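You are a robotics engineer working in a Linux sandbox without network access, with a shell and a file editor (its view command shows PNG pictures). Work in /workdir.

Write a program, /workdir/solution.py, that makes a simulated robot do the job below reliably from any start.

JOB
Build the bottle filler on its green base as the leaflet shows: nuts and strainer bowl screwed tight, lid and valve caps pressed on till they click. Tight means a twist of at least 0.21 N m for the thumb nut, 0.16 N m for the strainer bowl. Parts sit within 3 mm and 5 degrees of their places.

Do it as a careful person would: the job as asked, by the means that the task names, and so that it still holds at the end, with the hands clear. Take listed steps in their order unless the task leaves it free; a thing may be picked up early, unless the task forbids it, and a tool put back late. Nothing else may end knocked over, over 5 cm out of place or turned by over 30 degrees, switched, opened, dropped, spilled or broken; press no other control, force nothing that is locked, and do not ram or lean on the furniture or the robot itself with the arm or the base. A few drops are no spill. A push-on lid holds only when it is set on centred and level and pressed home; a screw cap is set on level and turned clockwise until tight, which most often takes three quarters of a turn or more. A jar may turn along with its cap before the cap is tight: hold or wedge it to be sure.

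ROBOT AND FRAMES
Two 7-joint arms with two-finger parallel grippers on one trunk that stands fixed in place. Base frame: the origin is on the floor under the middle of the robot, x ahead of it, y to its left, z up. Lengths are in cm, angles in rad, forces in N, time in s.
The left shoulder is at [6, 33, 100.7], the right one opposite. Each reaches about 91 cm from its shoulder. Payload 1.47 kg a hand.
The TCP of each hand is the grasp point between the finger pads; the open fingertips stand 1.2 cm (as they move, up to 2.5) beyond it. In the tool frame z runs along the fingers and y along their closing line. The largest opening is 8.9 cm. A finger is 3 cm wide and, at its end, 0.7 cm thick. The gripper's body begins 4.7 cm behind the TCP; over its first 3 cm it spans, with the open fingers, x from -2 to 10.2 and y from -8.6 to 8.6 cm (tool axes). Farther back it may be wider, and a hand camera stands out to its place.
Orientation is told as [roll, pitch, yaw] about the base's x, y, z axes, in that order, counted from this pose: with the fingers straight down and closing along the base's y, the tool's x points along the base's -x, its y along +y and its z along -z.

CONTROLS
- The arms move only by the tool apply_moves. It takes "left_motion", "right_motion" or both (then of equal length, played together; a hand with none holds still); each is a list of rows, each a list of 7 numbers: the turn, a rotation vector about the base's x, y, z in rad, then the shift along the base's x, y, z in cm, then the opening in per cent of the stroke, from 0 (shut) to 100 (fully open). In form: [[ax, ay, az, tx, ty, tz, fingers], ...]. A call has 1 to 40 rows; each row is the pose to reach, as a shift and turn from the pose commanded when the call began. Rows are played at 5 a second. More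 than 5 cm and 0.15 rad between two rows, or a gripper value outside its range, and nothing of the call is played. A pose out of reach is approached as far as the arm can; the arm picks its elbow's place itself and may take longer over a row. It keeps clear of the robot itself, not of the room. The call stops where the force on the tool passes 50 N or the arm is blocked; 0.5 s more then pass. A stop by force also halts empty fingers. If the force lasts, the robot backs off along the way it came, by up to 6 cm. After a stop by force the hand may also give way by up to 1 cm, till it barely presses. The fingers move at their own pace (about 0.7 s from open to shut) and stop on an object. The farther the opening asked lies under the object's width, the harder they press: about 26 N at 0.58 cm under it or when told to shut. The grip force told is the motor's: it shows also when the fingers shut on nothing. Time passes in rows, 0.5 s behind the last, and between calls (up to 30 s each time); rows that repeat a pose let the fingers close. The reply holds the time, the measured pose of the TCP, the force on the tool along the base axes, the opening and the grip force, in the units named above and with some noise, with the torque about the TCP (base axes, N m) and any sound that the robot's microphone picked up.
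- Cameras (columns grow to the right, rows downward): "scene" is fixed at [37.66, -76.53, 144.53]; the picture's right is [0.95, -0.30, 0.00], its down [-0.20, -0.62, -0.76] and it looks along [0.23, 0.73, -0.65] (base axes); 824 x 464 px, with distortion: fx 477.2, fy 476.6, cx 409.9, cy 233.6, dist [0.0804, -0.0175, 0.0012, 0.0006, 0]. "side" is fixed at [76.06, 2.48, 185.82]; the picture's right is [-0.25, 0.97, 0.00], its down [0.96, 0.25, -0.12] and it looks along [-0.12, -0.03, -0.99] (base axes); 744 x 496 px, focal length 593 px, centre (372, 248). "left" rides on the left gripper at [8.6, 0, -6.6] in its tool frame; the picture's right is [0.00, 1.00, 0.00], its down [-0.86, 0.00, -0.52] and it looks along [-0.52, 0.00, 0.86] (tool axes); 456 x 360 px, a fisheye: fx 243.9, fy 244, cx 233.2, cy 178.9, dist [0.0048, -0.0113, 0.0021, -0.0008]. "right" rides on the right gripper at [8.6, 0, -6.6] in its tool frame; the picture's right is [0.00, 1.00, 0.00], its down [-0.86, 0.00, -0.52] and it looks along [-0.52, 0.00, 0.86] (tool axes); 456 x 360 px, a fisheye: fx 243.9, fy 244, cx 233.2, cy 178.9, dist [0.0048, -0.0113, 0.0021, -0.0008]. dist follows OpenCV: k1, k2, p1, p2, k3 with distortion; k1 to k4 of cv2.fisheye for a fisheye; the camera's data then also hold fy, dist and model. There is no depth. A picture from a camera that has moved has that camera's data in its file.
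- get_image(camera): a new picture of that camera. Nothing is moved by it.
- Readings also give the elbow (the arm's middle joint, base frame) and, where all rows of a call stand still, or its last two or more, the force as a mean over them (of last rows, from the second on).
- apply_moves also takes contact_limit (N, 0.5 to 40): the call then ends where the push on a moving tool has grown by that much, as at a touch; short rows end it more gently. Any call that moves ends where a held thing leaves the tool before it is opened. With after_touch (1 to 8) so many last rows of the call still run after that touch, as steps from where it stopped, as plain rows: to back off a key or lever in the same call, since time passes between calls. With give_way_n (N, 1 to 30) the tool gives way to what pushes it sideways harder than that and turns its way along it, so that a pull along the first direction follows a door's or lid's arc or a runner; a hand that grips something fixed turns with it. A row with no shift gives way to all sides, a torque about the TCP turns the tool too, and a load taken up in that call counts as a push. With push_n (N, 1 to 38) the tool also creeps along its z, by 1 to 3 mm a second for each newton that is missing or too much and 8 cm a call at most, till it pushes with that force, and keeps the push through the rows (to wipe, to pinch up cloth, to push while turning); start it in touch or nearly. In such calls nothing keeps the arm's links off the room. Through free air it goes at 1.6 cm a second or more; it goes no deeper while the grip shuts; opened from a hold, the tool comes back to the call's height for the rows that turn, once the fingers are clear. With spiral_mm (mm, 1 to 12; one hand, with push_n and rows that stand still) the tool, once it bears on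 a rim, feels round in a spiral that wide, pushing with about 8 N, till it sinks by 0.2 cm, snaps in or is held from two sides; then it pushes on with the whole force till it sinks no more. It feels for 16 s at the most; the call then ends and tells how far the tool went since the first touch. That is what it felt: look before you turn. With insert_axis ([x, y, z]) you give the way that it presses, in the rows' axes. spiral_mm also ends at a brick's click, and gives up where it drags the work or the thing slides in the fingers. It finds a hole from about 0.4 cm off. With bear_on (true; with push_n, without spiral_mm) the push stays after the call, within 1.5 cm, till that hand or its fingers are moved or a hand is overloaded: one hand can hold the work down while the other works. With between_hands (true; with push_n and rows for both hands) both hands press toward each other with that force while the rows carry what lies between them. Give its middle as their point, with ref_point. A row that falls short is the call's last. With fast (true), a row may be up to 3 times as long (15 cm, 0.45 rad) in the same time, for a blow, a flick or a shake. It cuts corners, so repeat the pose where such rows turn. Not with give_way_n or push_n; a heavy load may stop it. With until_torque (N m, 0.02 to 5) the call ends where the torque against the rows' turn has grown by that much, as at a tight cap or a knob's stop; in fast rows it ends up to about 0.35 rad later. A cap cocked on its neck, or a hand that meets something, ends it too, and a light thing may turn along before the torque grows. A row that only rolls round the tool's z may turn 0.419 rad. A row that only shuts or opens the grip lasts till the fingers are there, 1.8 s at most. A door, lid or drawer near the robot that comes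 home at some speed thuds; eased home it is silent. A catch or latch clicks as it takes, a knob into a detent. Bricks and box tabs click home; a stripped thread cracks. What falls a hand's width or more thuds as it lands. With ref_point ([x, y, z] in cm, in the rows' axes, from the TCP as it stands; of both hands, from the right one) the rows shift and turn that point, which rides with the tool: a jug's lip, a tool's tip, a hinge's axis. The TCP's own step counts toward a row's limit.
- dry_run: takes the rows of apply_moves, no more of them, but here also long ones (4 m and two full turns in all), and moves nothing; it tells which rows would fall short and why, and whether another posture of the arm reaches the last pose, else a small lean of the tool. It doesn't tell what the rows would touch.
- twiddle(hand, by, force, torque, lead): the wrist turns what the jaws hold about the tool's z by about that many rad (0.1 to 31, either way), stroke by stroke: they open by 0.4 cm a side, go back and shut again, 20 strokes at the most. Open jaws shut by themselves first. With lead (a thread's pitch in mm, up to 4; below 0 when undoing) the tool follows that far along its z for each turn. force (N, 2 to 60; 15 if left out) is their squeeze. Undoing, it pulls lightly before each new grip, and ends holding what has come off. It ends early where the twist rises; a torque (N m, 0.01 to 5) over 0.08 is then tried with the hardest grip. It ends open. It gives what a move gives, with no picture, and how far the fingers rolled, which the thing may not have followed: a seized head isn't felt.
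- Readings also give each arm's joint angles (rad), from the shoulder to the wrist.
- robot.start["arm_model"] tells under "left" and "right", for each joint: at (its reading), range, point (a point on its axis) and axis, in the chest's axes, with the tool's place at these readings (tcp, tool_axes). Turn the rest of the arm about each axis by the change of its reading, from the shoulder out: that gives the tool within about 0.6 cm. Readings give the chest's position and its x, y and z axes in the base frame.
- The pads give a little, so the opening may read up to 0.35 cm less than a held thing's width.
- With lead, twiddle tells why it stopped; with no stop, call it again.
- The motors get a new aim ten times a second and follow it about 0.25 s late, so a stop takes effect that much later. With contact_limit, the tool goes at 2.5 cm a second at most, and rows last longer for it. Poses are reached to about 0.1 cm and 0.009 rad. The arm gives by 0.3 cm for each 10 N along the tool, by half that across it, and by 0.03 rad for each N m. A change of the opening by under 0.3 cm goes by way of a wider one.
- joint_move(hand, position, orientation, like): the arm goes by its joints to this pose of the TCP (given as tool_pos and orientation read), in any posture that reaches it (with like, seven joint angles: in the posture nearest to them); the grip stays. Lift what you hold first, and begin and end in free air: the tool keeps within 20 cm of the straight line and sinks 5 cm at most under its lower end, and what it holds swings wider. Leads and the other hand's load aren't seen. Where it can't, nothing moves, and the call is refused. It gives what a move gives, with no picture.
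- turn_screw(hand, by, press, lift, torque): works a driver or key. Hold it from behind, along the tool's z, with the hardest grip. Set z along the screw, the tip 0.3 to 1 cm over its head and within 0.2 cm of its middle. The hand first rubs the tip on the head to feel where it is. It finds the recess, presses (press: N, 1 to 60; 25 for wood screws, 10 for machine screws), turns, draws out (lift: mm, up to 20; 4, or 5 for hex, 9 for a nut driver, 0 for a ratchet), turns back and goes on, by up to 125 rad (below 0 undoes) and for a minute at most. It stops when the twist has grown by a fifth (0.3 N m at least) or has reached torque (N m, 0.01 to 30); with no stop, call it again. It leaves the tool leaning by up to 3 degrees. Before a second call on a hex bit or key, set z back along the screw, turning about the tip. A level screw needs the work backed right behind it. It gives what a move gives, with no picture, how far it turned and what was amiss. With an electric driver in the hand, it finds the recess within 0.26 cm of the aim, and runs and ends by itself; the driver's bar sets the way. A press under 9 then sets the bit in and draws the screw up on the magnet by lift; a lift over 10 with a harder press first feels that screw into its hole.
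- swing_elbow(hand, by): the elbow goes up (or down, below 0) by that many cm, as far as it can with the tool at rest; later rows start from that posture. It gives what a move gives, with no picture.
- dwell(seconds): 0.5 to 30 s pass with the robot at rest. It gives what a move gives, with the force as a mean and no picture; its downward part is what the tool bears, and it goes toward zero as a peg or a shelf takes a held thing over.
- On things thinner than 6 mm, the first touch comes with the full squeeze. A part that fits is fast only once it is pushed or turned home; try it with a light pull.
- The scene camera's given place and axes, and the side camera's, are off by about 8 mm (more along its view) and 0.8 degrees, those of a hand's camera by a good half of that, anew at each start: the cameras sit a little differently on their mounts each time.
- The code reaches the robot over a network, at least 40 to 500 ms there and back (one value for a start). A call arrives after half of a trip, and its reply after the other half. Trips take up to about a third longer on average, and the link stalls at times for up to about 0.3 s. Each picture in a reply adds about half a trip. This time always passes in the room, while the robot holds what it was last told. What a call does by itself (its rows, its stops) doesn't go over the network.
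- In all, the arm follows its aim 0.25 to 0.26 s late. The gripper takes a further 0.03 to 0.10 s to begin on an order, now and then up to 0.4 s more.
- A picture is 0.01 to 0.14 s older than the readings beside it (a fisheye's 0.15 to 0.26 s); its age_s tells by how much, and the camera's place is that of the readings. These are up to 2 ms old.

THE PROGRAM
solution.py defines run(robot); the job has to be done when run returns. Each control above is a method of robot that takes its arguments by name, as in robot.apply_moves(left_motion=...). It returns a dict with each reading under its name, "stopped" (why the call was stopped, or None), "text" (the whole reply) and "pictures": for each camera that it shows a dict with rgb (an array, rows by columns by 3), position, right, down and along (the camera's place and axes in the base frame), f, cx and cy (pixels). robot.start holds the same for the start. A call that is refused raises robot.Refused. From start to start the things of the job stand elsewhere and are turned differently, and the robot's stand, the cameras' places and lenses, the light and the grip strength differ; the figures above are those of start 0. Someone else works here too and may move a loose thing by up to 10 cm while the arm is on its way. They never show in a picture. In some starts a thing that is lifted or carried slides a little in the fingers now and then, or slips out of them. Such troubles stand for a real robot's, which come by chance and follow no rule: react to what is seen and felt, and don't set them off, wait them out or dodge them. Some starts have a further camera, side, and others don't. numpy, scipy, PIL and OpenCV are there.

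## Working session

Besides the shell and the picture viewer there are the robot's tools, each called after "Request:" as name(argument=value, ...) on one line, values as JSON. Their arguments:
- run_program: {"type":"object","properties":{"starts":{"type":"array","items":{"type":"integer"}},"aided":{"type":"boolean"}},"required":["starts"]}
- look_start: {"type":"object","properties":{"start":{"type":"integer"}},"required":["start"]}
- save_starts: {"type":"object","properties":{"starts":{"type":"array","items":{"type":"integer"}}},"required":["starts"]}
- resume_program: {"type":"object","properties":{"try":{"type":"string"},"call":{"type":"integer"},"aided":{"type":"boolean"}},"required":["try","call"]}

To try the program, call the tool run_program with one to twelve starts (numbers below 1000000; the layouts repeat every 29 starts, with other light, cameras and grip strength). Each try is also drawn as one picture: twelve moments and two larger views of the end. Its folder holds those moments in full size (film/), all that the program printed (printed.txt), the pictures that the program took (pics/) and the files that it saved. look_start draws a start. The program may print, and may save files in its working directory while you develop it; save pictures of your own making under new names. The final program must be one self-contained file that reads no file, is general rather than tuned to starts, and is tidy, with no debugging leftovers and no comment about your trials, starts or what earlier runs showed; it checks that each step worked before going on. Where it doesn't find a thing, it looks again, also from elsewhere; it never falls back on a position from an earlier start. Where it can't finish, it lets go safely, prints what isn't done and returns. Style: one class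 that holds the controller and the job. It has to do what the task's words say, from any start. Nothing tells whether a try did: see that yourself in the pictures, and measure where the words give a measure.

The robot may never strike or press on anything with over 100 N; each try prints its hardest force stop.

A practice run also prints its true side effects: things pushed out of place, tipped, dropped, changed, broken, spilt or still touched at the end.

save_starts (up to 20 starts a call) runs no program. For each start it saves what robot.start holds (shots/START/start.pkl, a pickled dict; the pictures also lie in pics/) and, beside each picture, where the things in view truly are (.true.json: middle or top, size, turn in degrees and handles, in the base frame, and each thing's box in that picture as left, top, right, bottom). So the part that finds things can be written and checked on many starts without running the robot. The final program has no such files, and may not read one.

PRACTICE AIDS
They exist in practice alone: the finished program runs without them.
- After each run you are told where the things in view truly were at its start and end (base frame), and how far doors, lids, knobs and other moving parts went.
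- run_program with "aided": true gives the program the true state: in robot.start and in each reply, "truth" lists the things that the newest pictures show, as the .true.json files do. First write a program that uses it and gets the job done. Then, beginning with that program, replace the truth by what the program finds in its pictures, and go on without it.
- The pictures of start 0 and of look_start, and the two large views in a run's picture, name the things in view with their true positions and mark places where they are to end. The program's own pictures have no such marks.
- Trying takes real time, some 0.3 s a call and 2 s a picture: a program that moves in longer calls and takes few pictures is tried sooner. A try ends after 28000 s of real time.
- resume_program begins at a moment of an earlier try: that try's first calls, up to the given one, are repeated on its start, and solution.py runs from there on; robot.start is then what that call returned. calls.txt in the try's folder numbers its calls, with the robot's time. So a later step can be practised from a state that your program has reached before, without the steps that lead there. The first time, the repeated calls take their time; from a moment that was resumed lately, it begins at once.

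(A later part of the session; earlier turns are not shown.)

View /workdir/start0/pics/000_side.png

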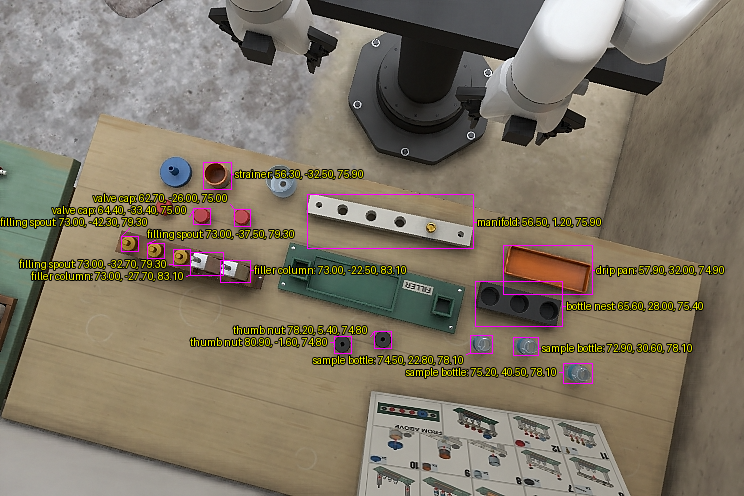

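```bash
cd /workdir; wc -l src/*.py; cat src/d_job.py
```

```text
   383 src/a_head.py
   533 src/b_see.py
   433 src/c_move.py
   599 src/d_job.py
   142 src/z_dev.py
  2090 total

    # ---------------------------------------------------------------- choosing grasps

    @staticmethod
    def grasps(thing, seat):
        """Tool poses in the thing's frame that suit how it rests now and how it is to rest, each with its width
        and a price, the cheapest first. A thing that has fallen over is built in only once it stands again.
        Just to get it into the open, it may also be taken by a thinner part or by its ends."""
        sort, leans, found = thing.kind, np.array([lean_of(thing.pose), lean_of(seat.pose)]), []
        end, solids, any_hold = np.eye(4), sort.solids.copy(), not seat.depth and np.ptp(leans) < 40
        if leans.max() > 150:
            end, solids[:, 2], leans = frame((0, 0, sort.height), (180, 0, 0)), sort.height - solids[:, 2], 180 - leans
        for index, solid in enumerate(solids):
            _, y, middle, radius, length, half, _ = solid
            if index and not (any_hold and y == 0 and half > 0.65):
                continue
            if leans.max() < 45:
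                low = middle + max(0.3 - half, half - 2.2) if index or end[2, 2] < 0 else sort.hold_above
                options = grasps_from_above(solid, low, seat.depth > 0)
            elif length > 5 or (seat.depth and sort is not SPOUT):
                return []
            else:
                deepest = min(sort.width / 2 - 0.35 + 1.7 * np.cos(np.radians(sort.leans[1])), 1.3)
                options = grasps_from_aside(solid, 0.3 + seat.depth if leans.min() < 45 else -9.0, leans, deepest)
            found += [(end @ grasp, 2 * radius, price + 8 * bool(index)) for grasp, price in options
                      if not index or distance(solids, pad_points(grasp, 2 * radius) + (0, radius, 0)).min() > -0.02]
        if any_hold and leans.min() > 45 and sort in (NUT, CAP, STRAINER):
            found += [(grasp, sort.height, price) for grasp, price in grasps_by_the_ends(sort)]
        return sorted(found, key=lambda option: option[2])

    @staticmethod
    def headroom(thing, pose, tool):
        """How far the open hand has to rise until its fingertips are clear of the thing's top."""
        tips = place(tool, hand_shape(thing.kind.width + SPREAD)[1])[:, 2].min()
        return place(pose, thing.kind.skin)[:, 2].max() - tips + 1.0

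    def stance_cost(self, hand, thing, pose, depth, grasp, width):
        """How awkward it is for the open hand to stand round the thing at this pose and to rise from there."""
        tool, before = pose @ grasp, thing.pose
        if abs(tool[2, 1]) > 0.52 or tool[2, 2] > -0.1:
            return np.inf
        yaw, tilt, roll = tool_angles(tool)
        spare = min(self.spare_reach(hand, shifted(tool, UP * up)) for up in (0, depth + 0.8))
        if abs(yaw - 180) > 130 or abs(roll) > 32 or tilt < -40 or spare < 0.5:
            return np.inf
        room = self.wrist_room(hand, tool)
        if room < 0.12 or abs(tool[1, 3] - self.rest_pose(other_hand(hand))[1, 3]) < 27:
            return np.inf
        rise = way_out(tool) * max(depth + 0.8, self.headroom(thing, pose, tool))
        spare = min(spare, self.spare_reach(hand, shifted(tool, rise)))
        cost = 0.5 * max(0.0, 3 - spare) ** 2 + 50 * max(0.0, 0.35 - room) ** 2
        cost += abs(yaw - 180) / 300 + (roll / 10) ** 2
        thing.pose = pose
        for share in (0, 0.35, 0.7, 1):
            gaps = self.gaps(shifted(tool, rise * share), *hand_shape(width + SPREAD))
            cost += (np.maximum(0, 1.8 - gaps) ** 2).sum() / (1 + 3 * share) if gaps.min() > 0.1 else np.inf
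            if np.isinf(cost):
                break
        thing.pose = before
        return cost

    def can_carry(self, plan):
        start = shifted(plan.thing.pose, UP * (plan.thing.sunk + 1.5)) @ plan.grasp
        goal = shifted(plan.seat.pose @ plan.turn, UP * (plan.seat.depth + 0.8)) @ plan.grasp
        load = Record(thing=plan.thing, grip=inverse(plan.grasp), width=plan.width)
        return self.route(plan.hand, self.within_reach(plan.hand, start, 0.3), goal, load, any_way=True) is not None

    def plan(self, thing, seat, whim, known):
        """The cheapest way to take the thing and put it in the seat, or None. A whim varies the choice.
        known keeps the costs of stances from one call to the next."""
        sort, options = thing.kind, []
        yaws = np.arange(0, 360, 10) if sort.turns is None else np.unique((90 + np.array(sort.turns + (180,))) % 360)
        turn, spins = (yaws[None] - yaws[:, None]) % 360, np.array([frame(turn=(0, 0, yaw)) for yaw in yaws])

        def stances(hand, pose, depth, grasps, width):
            key = hand, pose.tobytes(), grasps[0].tobytes()
            if key not in known:
                known[key] = np.array([self.stance_cost(hand, thing, pose, depth, grasp, width) for grasp in grasps])
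            return known[key]

        def first_sound(limit):
            options.sort(key=lambda option: option.cost)
            while options and options[0].cost < limit:
                option = options.pop(0)
                if self.can_carry(option):
                    return option
            return None

        for grasp, width, price in self.grasps(thing, seat):
            best = first_sound(price + 4)
            if best:
                return best
            grasps = spins @ grasp
            for hand in HANDS:
                take = stances(hand, thing.pose, thing.sunk, grasps, width)
                if np.isinf(take.min()):
                    continue
                cost = price + take[:, None] + stances(hand, seat.pose, seat.depth, grasps, width)
                cost += np.minimum(turn, 360 - turn) / 300
                cost += whim * sum(self.random.random(shape) for shape in (1, (len(yaws), 1), len(yaws)))
                if sort.turns is not None:
                    cost[~np.isin(turn, sort.turns)] = np.inf
                i, k = np.unravel_index(cost.argmin(), cost.shape)
                options.append(Record(thing=thing, hand=hand, grasp=grasps[i], width=width, seat=seat, cost=cost[i, k],
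                                      turn=frame(turn=(0, 0, turn[i, k]))))
        return first_sound(np.inf)

    def free_spots(self, thing, rest):
        """Other places on the bench, well apart, with room for the thing resting so; the near ones first."""
        spots, chosen = [], []
        for x in np.arange(FRONT + 6, FRONT + 16, 3.0):
            for y in np.arange(-50, 44, 2.5):
                pose = frame((x, y, self.bench)) @ rest
                room = min(self.gaps(pose, thing.kind.solids, thing.kind.skin, thing, 5.0)[1:], default=5.0)
                away = np.linalg.norm(pose[:2, 3] - thing.pose[:2, 3])
                is_change = away > 4 or abs(lean_of(rest) - lean_of(thing.pose)) > 30
                if room > 3.0 and (x < 62 or abs(y) > 24) and is_change:
                    spots.append((away + 30 * max(0.0, 5 - room) + 10 * (x < FRONT + 8), pose))
        for _, pose in sorted(spots, key=lambda spot: spot[0]):
            if all(np.linalg.norm(pose[:2, 3] - other[:2, 3]) > 7 for other in chosen):
                chosen.append(pose)
        return chosen

    def better_seats(self, thing):
        """Where a thing can go that can't be built in from where it is: upright if it can be, else lying in
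        the open, from where it can be stood up, or at least into the open."""
        sort, lean = thing.kind, lean_of(thing.pose)
        if sort is SPOUT:
            for slot in self.all_of(RACK)[0].pose @ [frame(at) for part, at, _ in RACK_SLOTS if part is SPOUT]:
                if all(np.linalg.norm(other.pose[:3, 3] - slot[:3, 3]) > 2 for other in self.all_of(SPOUT)):
                    yield new_seat(slot, 6.0)
        elif lean < 125:
            yield from (new_seat(spot) for spot in self.free_spots(thing, np.eye(4))[:8])
        for rest in sort.leans[1:]:
            if lean > max(30, rest - 45):
                spots = [self.free_spots(thing, frame(turn=(0, 0, yaw)) @ resting(sort, rest))[:8]
                         for yaw in ((90, -90, 180) if rest < 180 else (0,))]
                yield from (new_seat(spot) for spot in chain(*zip(*spots)))

    def leads_on(self, thing, stop, seat, flattest):
        """Whether the thing could get from this stop to its seat, by way of stops where it leans no more than this."""
        before, (thing.pose, thing.sunk) = (thing.pose, thing.sunk), (stop.pose, stop.depth)
        plan = seat and lean_of(stop.pose) < 45 and self.plan(thing, seat, 0.0, {})
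        plan = plan or self.next_move(thing, seat, 0.0, flattest)
        thing.pose, thing.sunk = before
        return plan is not None

    def next_move(self, thing, seat, whim, flattest=180):
        """A plan that takes the thing to a stop on its way to its seat, or to standing in the open; or None."""
        known = {}
        for stop in self.better_seats(thing):
            lean = lean_of(stop.pose)
            plan = lean <= flattest and self.plan(thing, stop, whim, known)
            if plan and ((seat is None and lean < 45) or self.leads_on(thing, stop, seat, lean - 20)):
                return plan
        return None

    def slides(self, thing):
        """How the thing has room to be pushed: the point touched, the heading, the length and the pose it ends in.
        A long thing turns when it is pushed near an end."""
        sort, pose, is_lying = thing.kind, thing.pose, 45 < lean_of(thing.pose) < 135
        index = 2 if is_lying and sort is not MANIFOLD else 1
        middle, axis = place(pose, sort.middle), pose[:3, index] * (1, 1, 0) * sort.half[index]
        least = min(0.3, self.gaps(pose, sort.solids, sort.skin, thing).min()) - 0.1
        for length, turn, end in product((2.5, 5, 8, 12), range(0, 360, 90 if is_lying or sort.turns else 30), (0, 1, -1)):
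            heading, pivot = np.degrees(np.arctan2(axis[1], axis[0])) + turn, middle - 0.45 * end * axis
            if not end:
                poses = [shifted(pose, toward(heading) * by) for by in np.linspace(0, length, 9)]
            elif turn % 180 == 90 and length < sort.half[index] > 4:
                angle = end * (180 - turn) / 90 * np.degrees(np.arctan(0.87 * length / sort.half[index]))
                poses = [frame(pivot, (0, 0, by)) @ frame(-pivot) @ pose for by in np.linspace(0, angle, 9)]
            else:
                continue
            is_free = all(self.gaps(each, sort.solids, sort.skin, thing).min() > least for each in poses)
            if is_free and place(poses[-1], sort.middle)[0] > FRONT + 4:
                yield middle + 0.7 * end * axis, heading, length, poses[-1]

    def plan_push(self, thing, seat):
        """A push with the shut fingers after which the thing can be taken: the hand and its two poses, or None."""
        heights = place(thing.pose, thing.kind.skin)[:, 2]
        levels = heights.min() + np.array([0.3, PLATE + 0.3][:1 + int(np.ptp(heights) > 1.9)])
        for at, heading, length, result in self.slides(thing):
            way, options = toward(heading), []
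            for turn, tilt, level in product(range(0, 360, 30), (0, 15, 30, 45), levels):
                tool = frame((*at[:2], level), (0, 0, heading + turn)) @ top_grasp(0, 0, tilt)
                while self.gaps(tool, *hand_shape(0), among=[thing])[1:].min(initial=1) < 0.35:
                    tool = shifted(tool, -0.2 * way)
                for hand in HANDS:
                    cost = 3 * (turn % 90 > 0) + level
                    for by in np.linspace(0, length + 0.4, 2 + int(length / 2)):
                        if cost < np.inf:
                            cost += 0.3 * self.stance_cost(hand, thing, shifted(thing.pose, way * by), 0.0,
                                                           inverse(thing.pose) @ tool, -SPREAD)
                    options.append(Record(hand=hand, start=tool, way=way, length=length, result=result, cost=cost))
            best = min(options, key=lambda option: option.cost)
            if best.cost < np.inf and self.leads_on(thing, new_seat(result), seat, 180):
                return best
        return None

    # ---------------------------------------------------------------- taking and putting

    def pick(self, plan):
        """Looks at the thing from above, grips it and lifts it. Says whether the hand holds it."""
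        hand, thing, expected = plan.hand, plan.thing, plan.thing.pose
        above = way_out(expected @ plan.grasp) * max(3.0, self.headroom(thing, expected, expected @ plan.grasp))
        self.take_over(hand, plan.width + SPREAD)
        if not self.travel(hand, self.within_reach(hand, shifted(expected @ plan.grasp, above), 0.5)):
            return False
        view = self.look(hand)
        self.take_stock(view)
        seen = None if thing.missed else self.confirm([view], thing)
        if seen is None:
            self.miss(thing)
            return False
        thing.pose = seen.pose
        self.note("pick", hand, thing)
        if any(other.missed for other in self.things) or np.abs(step_to(expected, thing.pose)[3:]).max() > 1.0:
            return False
        pose = thing.pose @ plan.grasp
        over = self.within_reach(hand, shifted(pose, above), 0.3)
        if not (self.settle(hand, over) and self.lower(hand, pose, 8, 0.5)):
            self.rise(hand, above[2])
            return False
        self.settle(hand, pose)
        if not self.take_hold(plan):
            self.grip(hand, plan.width + SPREAD)
            self.rise(hand, above[2])
            return False
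        self.rise(hand, thing.sunk + 1.5)
        thing.sunk = 0.0
        return self.held is not None

    def take_hold(self, plan):
        """Shuts the fingers on the thing. Says whether their opening and a picture show it held as planned."""
        hand, thing, pose = plan.hand, plan.thing, plan.thing.pose
        self.grip(hand, plan.width - 0.9)
        width, view = self.reading[hand + "_grip_width"], self.look(hand)
        _, turn, _, x, _, z = step_to(np.eye(4), inverse(self.tool(view)) @ pose @ plan.grasp)
        self.held = Record(thing=thing, hand=hand, grip=nudge([x, 0, z, 0, turn, 0]) @ inverse(plan.grasp),
                           width=width, seat=plan.seat, origin=new_seat(pose, thing.sunk))
        seen = self.fit_held(view)
        self.note("gripped", width, self.reading[hand + "_finger_force"], thing, seen)
        if abs(width - plan.width + 0.1) > 0.35 or (seen.agree < 0.52 and seen.count > 30):
            self.held = None
            return False
        thing.pose = self.tool(view) @ self.held.grip
        thing.trace = self.traced(view, thing, seen.pose)
        return True

    def fit_held(self, view, slide=0.0, turn=0.04):
        """Fits the held thing, which can only slide and turn between the pads, near this much lower down."""
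        thing, tool = self.held.thing, self.tool(view)
< truncated lines 260-338 >
...          if level and seat.slack < height < seat.depth + (-0.8 if is_long else 1.0) and not seated:
                self.play(hand, [self.aim[hand]] * 2, push_n=8, spiral_mm=2 if is_long else 5, insert_axis=[0, 0, -1])
                self.lose_aim(hand)
                if not self.held:
                    return False
                self.note("felt", thing, step_to(goal, thing.pose) * (57, 57, 57, 1, 1, 1), self.reading[hand + "_wrist_force"])
                height, level, seated = self.seating(seat)
                if seated:
                    self.settle(hand, stepped(self.aim[hand], step_to(self.aim[hand], tool_at(max(height, 0))) / 2))
            if seated:
                return self.held is not None
            if seat.tray and not level:
                low_end = thing.pose[:3, 2] * (1, 1, 0)
                goal = shifted(goal, 0.15 * low_end / np.linalg.norm(low_end))
            if not self.rise(hand, seat.depth + 0.8 - height):
                return False
        return False

    def let_go(self, hand, thing, seat):
        """Opens the hand and lifts it clear. Says whether the thing is then seen in its seat."""
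        if not thing.missed:
            self.held, thing.trace, thing.sunk = None, None, seat.depth
            thing.pose = shifted(seat.pose, (thing.pose[:3, 3] - seat.pose[:3, 3]) * (0.5, 0.5, 0))
            self.grip(hand, thing.kind.width + SPREAD)
            self.rise(hand, max(3.0, self.headroom(thing, thing.pose, self.aim[hand])))
            self.settle(hand, self.aim[hand])
            thing.pose = shifted(thing.pose, -seat.drop * UP)
            self.measure_placed(self.look(hand), thing, seat)
        self.find_missed()
        off = inverse(seat.pose) @ shifted(thing.pose, seat.drop * UP)
        return np.linalg.norm(off[:3, 3]) < 0.4 and lean_of(off) < 1.6

    def measure_placed(self, view, thing, seat):
        turning = 0.01 * (thing.kind.turns is not None or lean_of(seat.pose) > 45)
        level = self.fit([view], thing, np.array([0.12, 0.12, 0, 0, 0, turning]))
        free = self.fit([view], thing, np.array([0.2, 0.2, 0.2, 0.02, 0.02, turning]), start=level.pose)
        self.note("placed", thing, level, free, seat.pose)
        if seat.tray and lean_of(free.pose) > 1.6 and free.agree > max(level.agree + 0.15, 0.58):
            thing.pose = free.pose
        elif level.agree > 0.45 and free.agree > 0.58:
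            thing.pose = level.pose
        else:
            self.miss(thing)

    def put_away(self, plan):
        """Sets a thing that didn't go into its seat down again, resting as it was taken."""
        thing = plan.thing
        for seat in self.better_seats(thing):
            for yaw in sorted(thing.kind.turns or range(0, 360, 30), key=lambda yaw: min(yaw, 360 - yaw)):
                other = Record(thing=thing, hand=plan.hand, seat=seat, turn=frame(turn=(0, 0, yaw)))
                grasp = other.turn @ inverse(self.held.grip)
                if self.stance_cost(plan.hand, thing, seat.pose, seat.depth, grasp, plan.width) < np.inf:
                    if self.put(other):
                        self.let_go(plan.hand, thing, seat)
                    if not self.held:
                        return
                    break
        raise RuntimeError("can't set the " + thing.kind.name + " down")

    def carry_out(self, plan):
        """Moves a thing as planned and fastens it. Says whether it is then seen in its seat."""
        thing, seat = plan.thing, plan.seat
        self.note("plan", plan.hand, thing, thing.pose @ plan.grasp, seat.pose @ plan.turn @ plan.grasp, plan.cost)
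        if not (self.pick(plan) and self.put(plan)):
            if self.held:
                self.put_away(plan)
            return False
        self.checkpoint(plan=plan)
        unpressed = new_seat(shifted(seat.pose, UP * (thing.pose[2, 3] - seat.pose[2, 3])), seat.depth)
        home = not seat.snaps or self.press_home(plan)
        return self.let_go(plan.hand, thing, seat if home else unpressed) and home

    def push(self, thing, plan):
        """Pushes a thing along the bench by feel. It has to be looked for afterward."""
        hand, rise = plan.hand, max(3.0, self.headroom(thing, thing.pose, plan.start))
        self.note("push", hand, thing, plan.start, plan.way * plan.length)
        self.take_over(hand, 0.0)
        if self.travel(hand, self.within_reach(hand, shifted(plan.start, UP * rise), 0.5)):
            if self.lower(hand, plan.start, 5):
                self.lower(hand, shifted(plan.start, plan.way * (plan.length + 0.4)), 8)
                self.settle(hand, shifted(self.aim[hand], -0.4 * plan.way))
                thing.pose = plan.result
            self.rise(hand, rise)
        self.miss(thing)

    def rearrange(self, thing, seat, whim):
        """Moves or pushes a thing to a place from where it is easier to take to its seat, or else moves a loose
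        thing that is in the way. Says whether the thing then stands upright there."""
        plan = self.next_move(thing, seat, whim)
        if plan:
            return self.carry_out(plan) and lean_of(thing.pose) < 45
        plan = self.plan_push(thing, seat)
        if plan:
            self.push(thing, plan)
            return False
        gap = partial(gap_to, sort=thing.kind, pose=thing.pose)
        for other in sorted(self.things, key=gap):
            in_the_way = other is not thing and not other.built and not other.sunk and gap(other) < 5
            plan = in_the_way and self.next_move(other, None, whim)
            if plan:
                self.carry_out(plan)
                return False
        raise RuntimeError("can't get hold of the " + thing.kind.name)

    def install(self, sort, seat):
        """Takes a loose thing of this sort and builds it in. Once one is chosen, it stays with that one."""
        self.find_missed()
        loose, whim = self.all_of(sort, built=False), 0.0
        for _ in range(12):
            known = {}
            plans = [self.plan(thing, seat, whim, known) for thing in loose if lean_of(thing.pose) < 45]
            plan = min(filter(None, plans), key=lambda plan: plan.cost, default=None)
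            if plan and self.carry_out(plan) and (not seat.screw or self.screw_tight(plan.thing, seat, *seat.screw)):
                plan.thing.built = True
                return
            loose = [plan.thing if plan else min(loose, key=lambda thing: thing.pose[0, 3])]
            whim = 0.0 if not plan and self.rearrange(loose[0], seat, whim) else min(whim + 0.5, 2.0)
            self.find_missed()
        raise RuntimeError("can't fit the " + sort.name)

    # ---------------------------------------------------------------- fastening

    def twiddle(self, hand, by, pitch, **options):
        """Turns what is between the jaws along its thread. Says how far, and whether the twist stopped it."""
        text = self.call("twiddle", hand=hand, by=by, force=20, lead=10 * pitch * np.sign(by), **options)["text"]
        self.lose_aim(hand)
        self.note("twiddle", self.measured(hand), self.reading[hand + "_grip_width"])
        rolled = re.search(r"rolled: *(-?[\d.]+)", text)
        return abs(float(rolled.group(1))) if rolled else 0.0, "rose to the torque" in text

    def screw_tight(self, thing, seat, torque, pitch, thread):
        """Turns a part down from the start of its thread, with the hand that reaches it from straight above.
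        Says whether it went all the way and then took the torque twice running. If not, it is undone again."""
        sort, travel, stops = thing.kind, 0.0, 0
        start = frame(thing.pose[:3, 3], (0, 0, 180)) @ top_grasp(sort.width, sort.hold_above, 0)
        hand = max(HANDS, key=lambda hand: self.spare_reach(hand, start))
        above = self.within_reach(hand, shifted(start, UP * self.headroom(thing, thing.pose, start)), 0.5)
        self.take_over(hand, sort.width + SPREAD)
        if not (self.travel(hand, above) and self.lower(hand, start, 8, 0.5)):
            return False
        while stops < 2 and travel < 1.8 * thread:
            self.settle(hand, tool_frame(start[:3, 3] - UP * min(thread, travel), tool_angles(self.aim[hand])[0]))
            rolled, stopped = self.twiddle(hand, 14, pitch, torque=torque)
            stops = (stops if rolled < 1.5 else 0) + stopped
            travel += pitch * max(rolled, 0.0 if stopped else 4.0) / (2 * np.pi)
        tight = stops == 2 and travel > 0.75 * thread
        if not tight:
            self.twiddle(hand, -min(31.0, 2 * np.pi * travel / pitch + 3), pitch)
            self.grip(hand, sort.width + SPREAD)
        self.settle(hand, tool_frame(self.aim[hand][:3, 3], 180))
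        sunk = thread * tight
        return self.let_go(hand, thing, new_seat(shifted(seat.pose, -sunk * UP), seat.depth + sunk)) and tight

    def press_home(self, plan):
        """Presses the held part down; if the grip is too weak for that, with the fingertips on its top.
        Says whether it was heard to snap on."""
        hand, thing, sort = plan.hand, plan.thing, plan.thing.kind
        for force in (12, 20):
            if self.held and not self.snapped:
                self.lower(hand, shifted(self.aim[hand], -0.7 * UP), force, 0.1)
                self.note("pressed", thing, self.reading[hand + "_wrist_force"], self.reading[hand + "_finger_force"])
        if self.held and not self.snapped:
            self.held = None
            yaw, tilt, _ = tool_angles(self.aim[hand])
            top = sort.solids[0, 2] + sort.solids[0, 5]
            over = frame(plan.seat.pose[:3, 3], (0, 0, yaw)) @ top_grasp(0.4 * sort.width, top + 1.0, tilt)
            self.grip(hand, sort.width + SPREAD)
            if self.settle(hand, over):
                self.grip(hand, 0.4 * sort.width)
                self.lower(hand, shifted(over, -2.0 * UP), 25, 0.1)
                self.note("fingertips", self.measured(hand), over, self.reading[hand + "_wrist_force"])
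                self.settle(hand, over)
        return self.snapped

    # ---------------------------------------------------------------- the job

    def built_at(self, sort, y):
        """The built thing of this sort that is nearest to this place along the base."""
        at = place(self.base.pose, (0, y, 0))
        return min(self.all_of(sort, built=True), key=lambda thing: np.linalg.norm(thing.pose[:2, 3] - at[:2]))

    def toward_plan(self, pose, y):
        """The pose drawn a little toward its place on the base, so that the play of the parts doesn't add up."""
        return shifted(pose, (place(self.base.pose, (0, y, 0)) - pose[:3, 3]) * (0.35, 0.35, 0))

    def add(self, sort, holder, y, offset, z, depth, **options):
        """Builds a part in at this place along the base: at an offset and a height on its holder."""
        self.install(sort, new_seat(self.toward_plan(self.built_at(holder, y).pose @ frame((0, offset, z)), y),
                                    depth, **options))

    def fetch_nuts(self):
        """Brings the nuts to the front while the way over the base is still open."""
        for nut in sorted(self.all_of(NUT), key=lambda nut: -nut.pose[1, 3]):
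            for attempt in range(10):
                self.find_missed()
                if self.rearrange(nut, None, 0.3 * attempt):
                    break

    def add_manifold(self):
        left, right = (place(self.toward_plan(self.built_at(COLUMN, y).pose, y), (0, 0, 13)) for y in SOCKETS)
        yaw = np.degrees(np.arctan2(right[0] - left[0], left[1] - right[1]))
        self.install(MANIFOLD, new_seat(frame((left + right) / 2, (0, 0, yaw)), 4.0))

    def steps(self):
        """The job in the leaflet's order: what is to be done, and how."""
        middle = STATIONS[1]
        yield "survey", self.survey
        yield "drip pan", partial(self.add, PAN, BASE, middle, middle, PLATE, 0.55, slack=0.3, tray=True)
        yield "bottle nest", partial(self.add, NEST, PAN, middle, 0, 0.4, 1.4, tray=True)
        for y in STATIONS:
            yield "bottle", partial(self.add, BOTTLE, NEST, y, y - middle, 0.4, 2.4)
        yield "fetching the nuts", self.fetch_nuts
        for y in SOCKETS:
            yield "column", partial(self.add, COLUMN, BASE, y, y, PLATE, 3.2)
        yield "manifold", self.add_manifold
        for y in SOCKETS:
            yield "thumb nut", partial(self.add, NUT, COLUMN, y, 0, 16.31, 0.69, slack=0.44, screw=(0.3, 0.125, 0.76))
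        yield "strainer bowl", partial(self.add, BOWL, MANIFOLD, INLET, INLET, 3.15, 0.65, slack=0.35,
                                       screw=(0.24, 0.2, 0.6))
        yield "strainer", partial(self.add, STRAINER, BOWL, INLET, 0, 3.3, 2.6, slack=0.8, drop=1.35)
        yield "lid", partial(self.add, LID, BOWL, INLET, 0, 5.1, 0.9, slack=0.55, snaps=True)
        for y in STATIONS[::-1]:
            yield "spout", partial(self.add, SPOUT, MANIFOLD, y, y, 2.55 - 6.0, 6.0)
        for y in STATIONS[::-1]:
            yield "valve cap", partial(self.add, CAP, SPOUT, y, 0, 7.4, 1.2, slack=0.6, snaps=True)
        yield "last look", self.inspect

    def inspect(self):
        """Looks the finished filler over from the front. Parts that other parts hide were checked as they went in."""
        targets = place(self.base.pose, [(0, 6, 12), (0, -6, 12)])
        views = [self.look_at(hand, target, 180, 28.0, 55) for hand, target in zip(HANDS, targets)]
        views = [view for view in views if view]
        for thing in self.things:
            if thing.kind.width:
                result = self.fit(views, thing, np.array([0.1, 0.1, 0.1, 0, 0, 0]))
                self.note("inspected", thing, result)
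                if result.count > 40 and result.agree < 0.4:
                    raise RuntimeError(f"the {thing.kind.name} doesn't show in its place")

    def withdraw(self):
        """Sets down what is still held, and takes the hands clear."""
        if self.held:
            hand, thing = self.held.hand, self.held.thing
            self.lower(hand, shifted(self.aim[hand], UP * (self.bench - 0.5 - thing.pose[2, 3])), 4)
            self.held = None
            self.grip(hand, thing.kind.width + SPREAD)
        for hand in HANDS:
            self.park(hand)

    def work(self):
        """Does the job. Where it can't finish, it lets go safely and prints what isn't done."""
        steps = list(self.steps())
        try:
            for _, step in steps[self.done:]:
                step()
                self.done += 1
                self.checkpoint()
            print("Done: the bottle filler is built.")
        except Exception as trouble:
            self.note("Trace", __import__("traceback").format_exc()[-500:])
            print(f"Not done ({trouble}):", ", ".join(name for name, _ in steps[self.done:]))
        try:
            self.withdraw()
        except Exception as trouble:
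            print(f"Not done ({trouble}): taking the hands clear")


def run(robot):
    BottleFiller(robot).work()
```

```bash
cd /workdir; sed -n 255,342p src/d_job.py
```

```text
        return self.fit([view], thing, doubt, axes, shifted(tool @ self.held.grip, -slide * UP), loyal=0.08)

    def check_grip(self):
        """Measures how the thing sits in the fingers now, by the plainest change that the picture bears out.
        Says whether that is as before."""
        held = self.held
        view = self.look(held.hand)
        result, turned = self.fit_held(view, turn=0.0), self.fit_held(view)
        self.note("turned", result.agree, turned.agree, step_to(self.tool(view) @ held.grip, turned.pose) * (57, 57, 57, 1, 1, 1))
        if turned.agree > result.agree + 0.07:
            result = turned
        if result.agree < 0.68:
            slid = [self.fit_held(view, slide, turn) for turn in (0.0, 0.12) for slide in np.arange(0.01, 3.2, 0.4)]
            best = max(slid, key=lambda fit: fit.agree)
            result = best if best.agree > result.agree + 0.08 else result
        grip = inverse(self.tool(view)) @ result.pose
        change = step_to(held.grip, grip)
        self.note("held", held.thing, self.reading[held.hand + "_grip_width"], change * (57, 57, 57, 1, 1, 1), result.agree)
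        if result.agree < 0.4 or (np.linalg.norm(change[3:]) < 0.2 and np.linalg.norm(change[:3]) < 0.04):
            return True
        held.grip, held.thing.pose = grip, result.pose
        return False

    def carry(self, hand, pose):
        """Carries the held thing to a pose. It may slide on the way, so the grip is checked before each
        narrow stretch, and those are gone by feel. Says whether it got there."""
        path = None
        for _ in range(9):
            if not self.check_grip() or path is None:
                path = self.route(hand, self.aim[hand], pose @ inverse(self.held.grip), self.held)
            done = False
            if path:
                near = np.array([self.clearance(hand, step, self.held) < 2.5 for step in [self.aim[hand]] + path])
                narrow = near[:-1] | near[1:]
                head = np.append(narrow, False).argmin()
                tail = head + np.append(narrow[head:], True).argmax()
                done = self.play(hand, path[:head], contact_limit=6) and self.play(hand, path[head:tail])
                path = path[tail:]
            if done and not path:
                return True
            if not done:
                path = None
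                if not self.held or not self.rise(hand, 1.5):
                    break
        return False

    def seating(self, seat):
        """How high the held thing stands over its seat, whether it is level with it, and whether it is in."""
        self.check_grip()
        pose = self.held.thing.pose
        height, level = pose[2, 3] - seat.pose[2, 3], lean_of(inverse(seat.pose) @ pose) < (1.5 if seat.tray else 5.0)
        return height, level, self.snapped or (level and -0.4 - seat.drop < height <= seat.slack)

    def put(self, plan):
        """Carries the held thing to its seat and sets it in. If it meets a rim, it feels round for the way in;
        a long thing would only tip in the fingers by that, so it is tried again a little to each side."""
        hand, seat, thing = plan.hand, plan.seat, plan.thing
        goal, self.held.seat, self.snapped = seat.pose @ plan.turn, seat, False

        def tool_at(height, aside=(0, 0, 0)):
            return shifted(goal, UP * height + aside) @ inverse(self.held.grip)

        if not (self.carry(hand, shifted(goal, UP * (seat.depth + 0.8))) and self.settle(hand, self.aim[hand])):
            return False
        is_long = thing.kind.hold_above > 5 and seat.depth > 0
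        for aside in place(frame(turn=(0, 0, tool_angles(self.aim[hand])[0])), TRIALS if is_long else TRIALS[:1] * 4):
            self.check_grip()
            if not self.settle(hand, tool_at(seat.depth + 0.5, aside)):
                return False
            self.lower(hand, tool_at(-0.6, aside), 5, 0.2)
            if not self.held:
                return False
            self.note("down", thing, step_to(goal, thing.pose) * (57, 57, 57, 1, 1, 1), self.reading[hand + "_wrist_force"])
            height, level, seated = self.seating(seat)
            if not seat.depth and level:
                return True
            if level and seat.slack < height < seat.depth + (-0.8 if is_long else 1.0) and not seated:
                self.play(hand, [self.aim[hand]] * 2, push_n=8, spiral_mm=2 if is_long else 5, insert_axis=[0, 0, -1])
                self.lose_aim(hand)
                if not self.held:
                    return False
                self.note("felt", thing, step_to(goal, thing.pose) * (57, 57, 57, 1, 1, 1), self.reading[hand + "_wrist_force"])
                height, level, seated = self.seating(seat)
                if seated:
                    self.settle(hand, stepped(self.aim[hand], step_to(self.aim[hand], tool_at(max(height, 0))) / 2))
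            if seated:
                return self.held is not None
            if seat.tray and not level:
```

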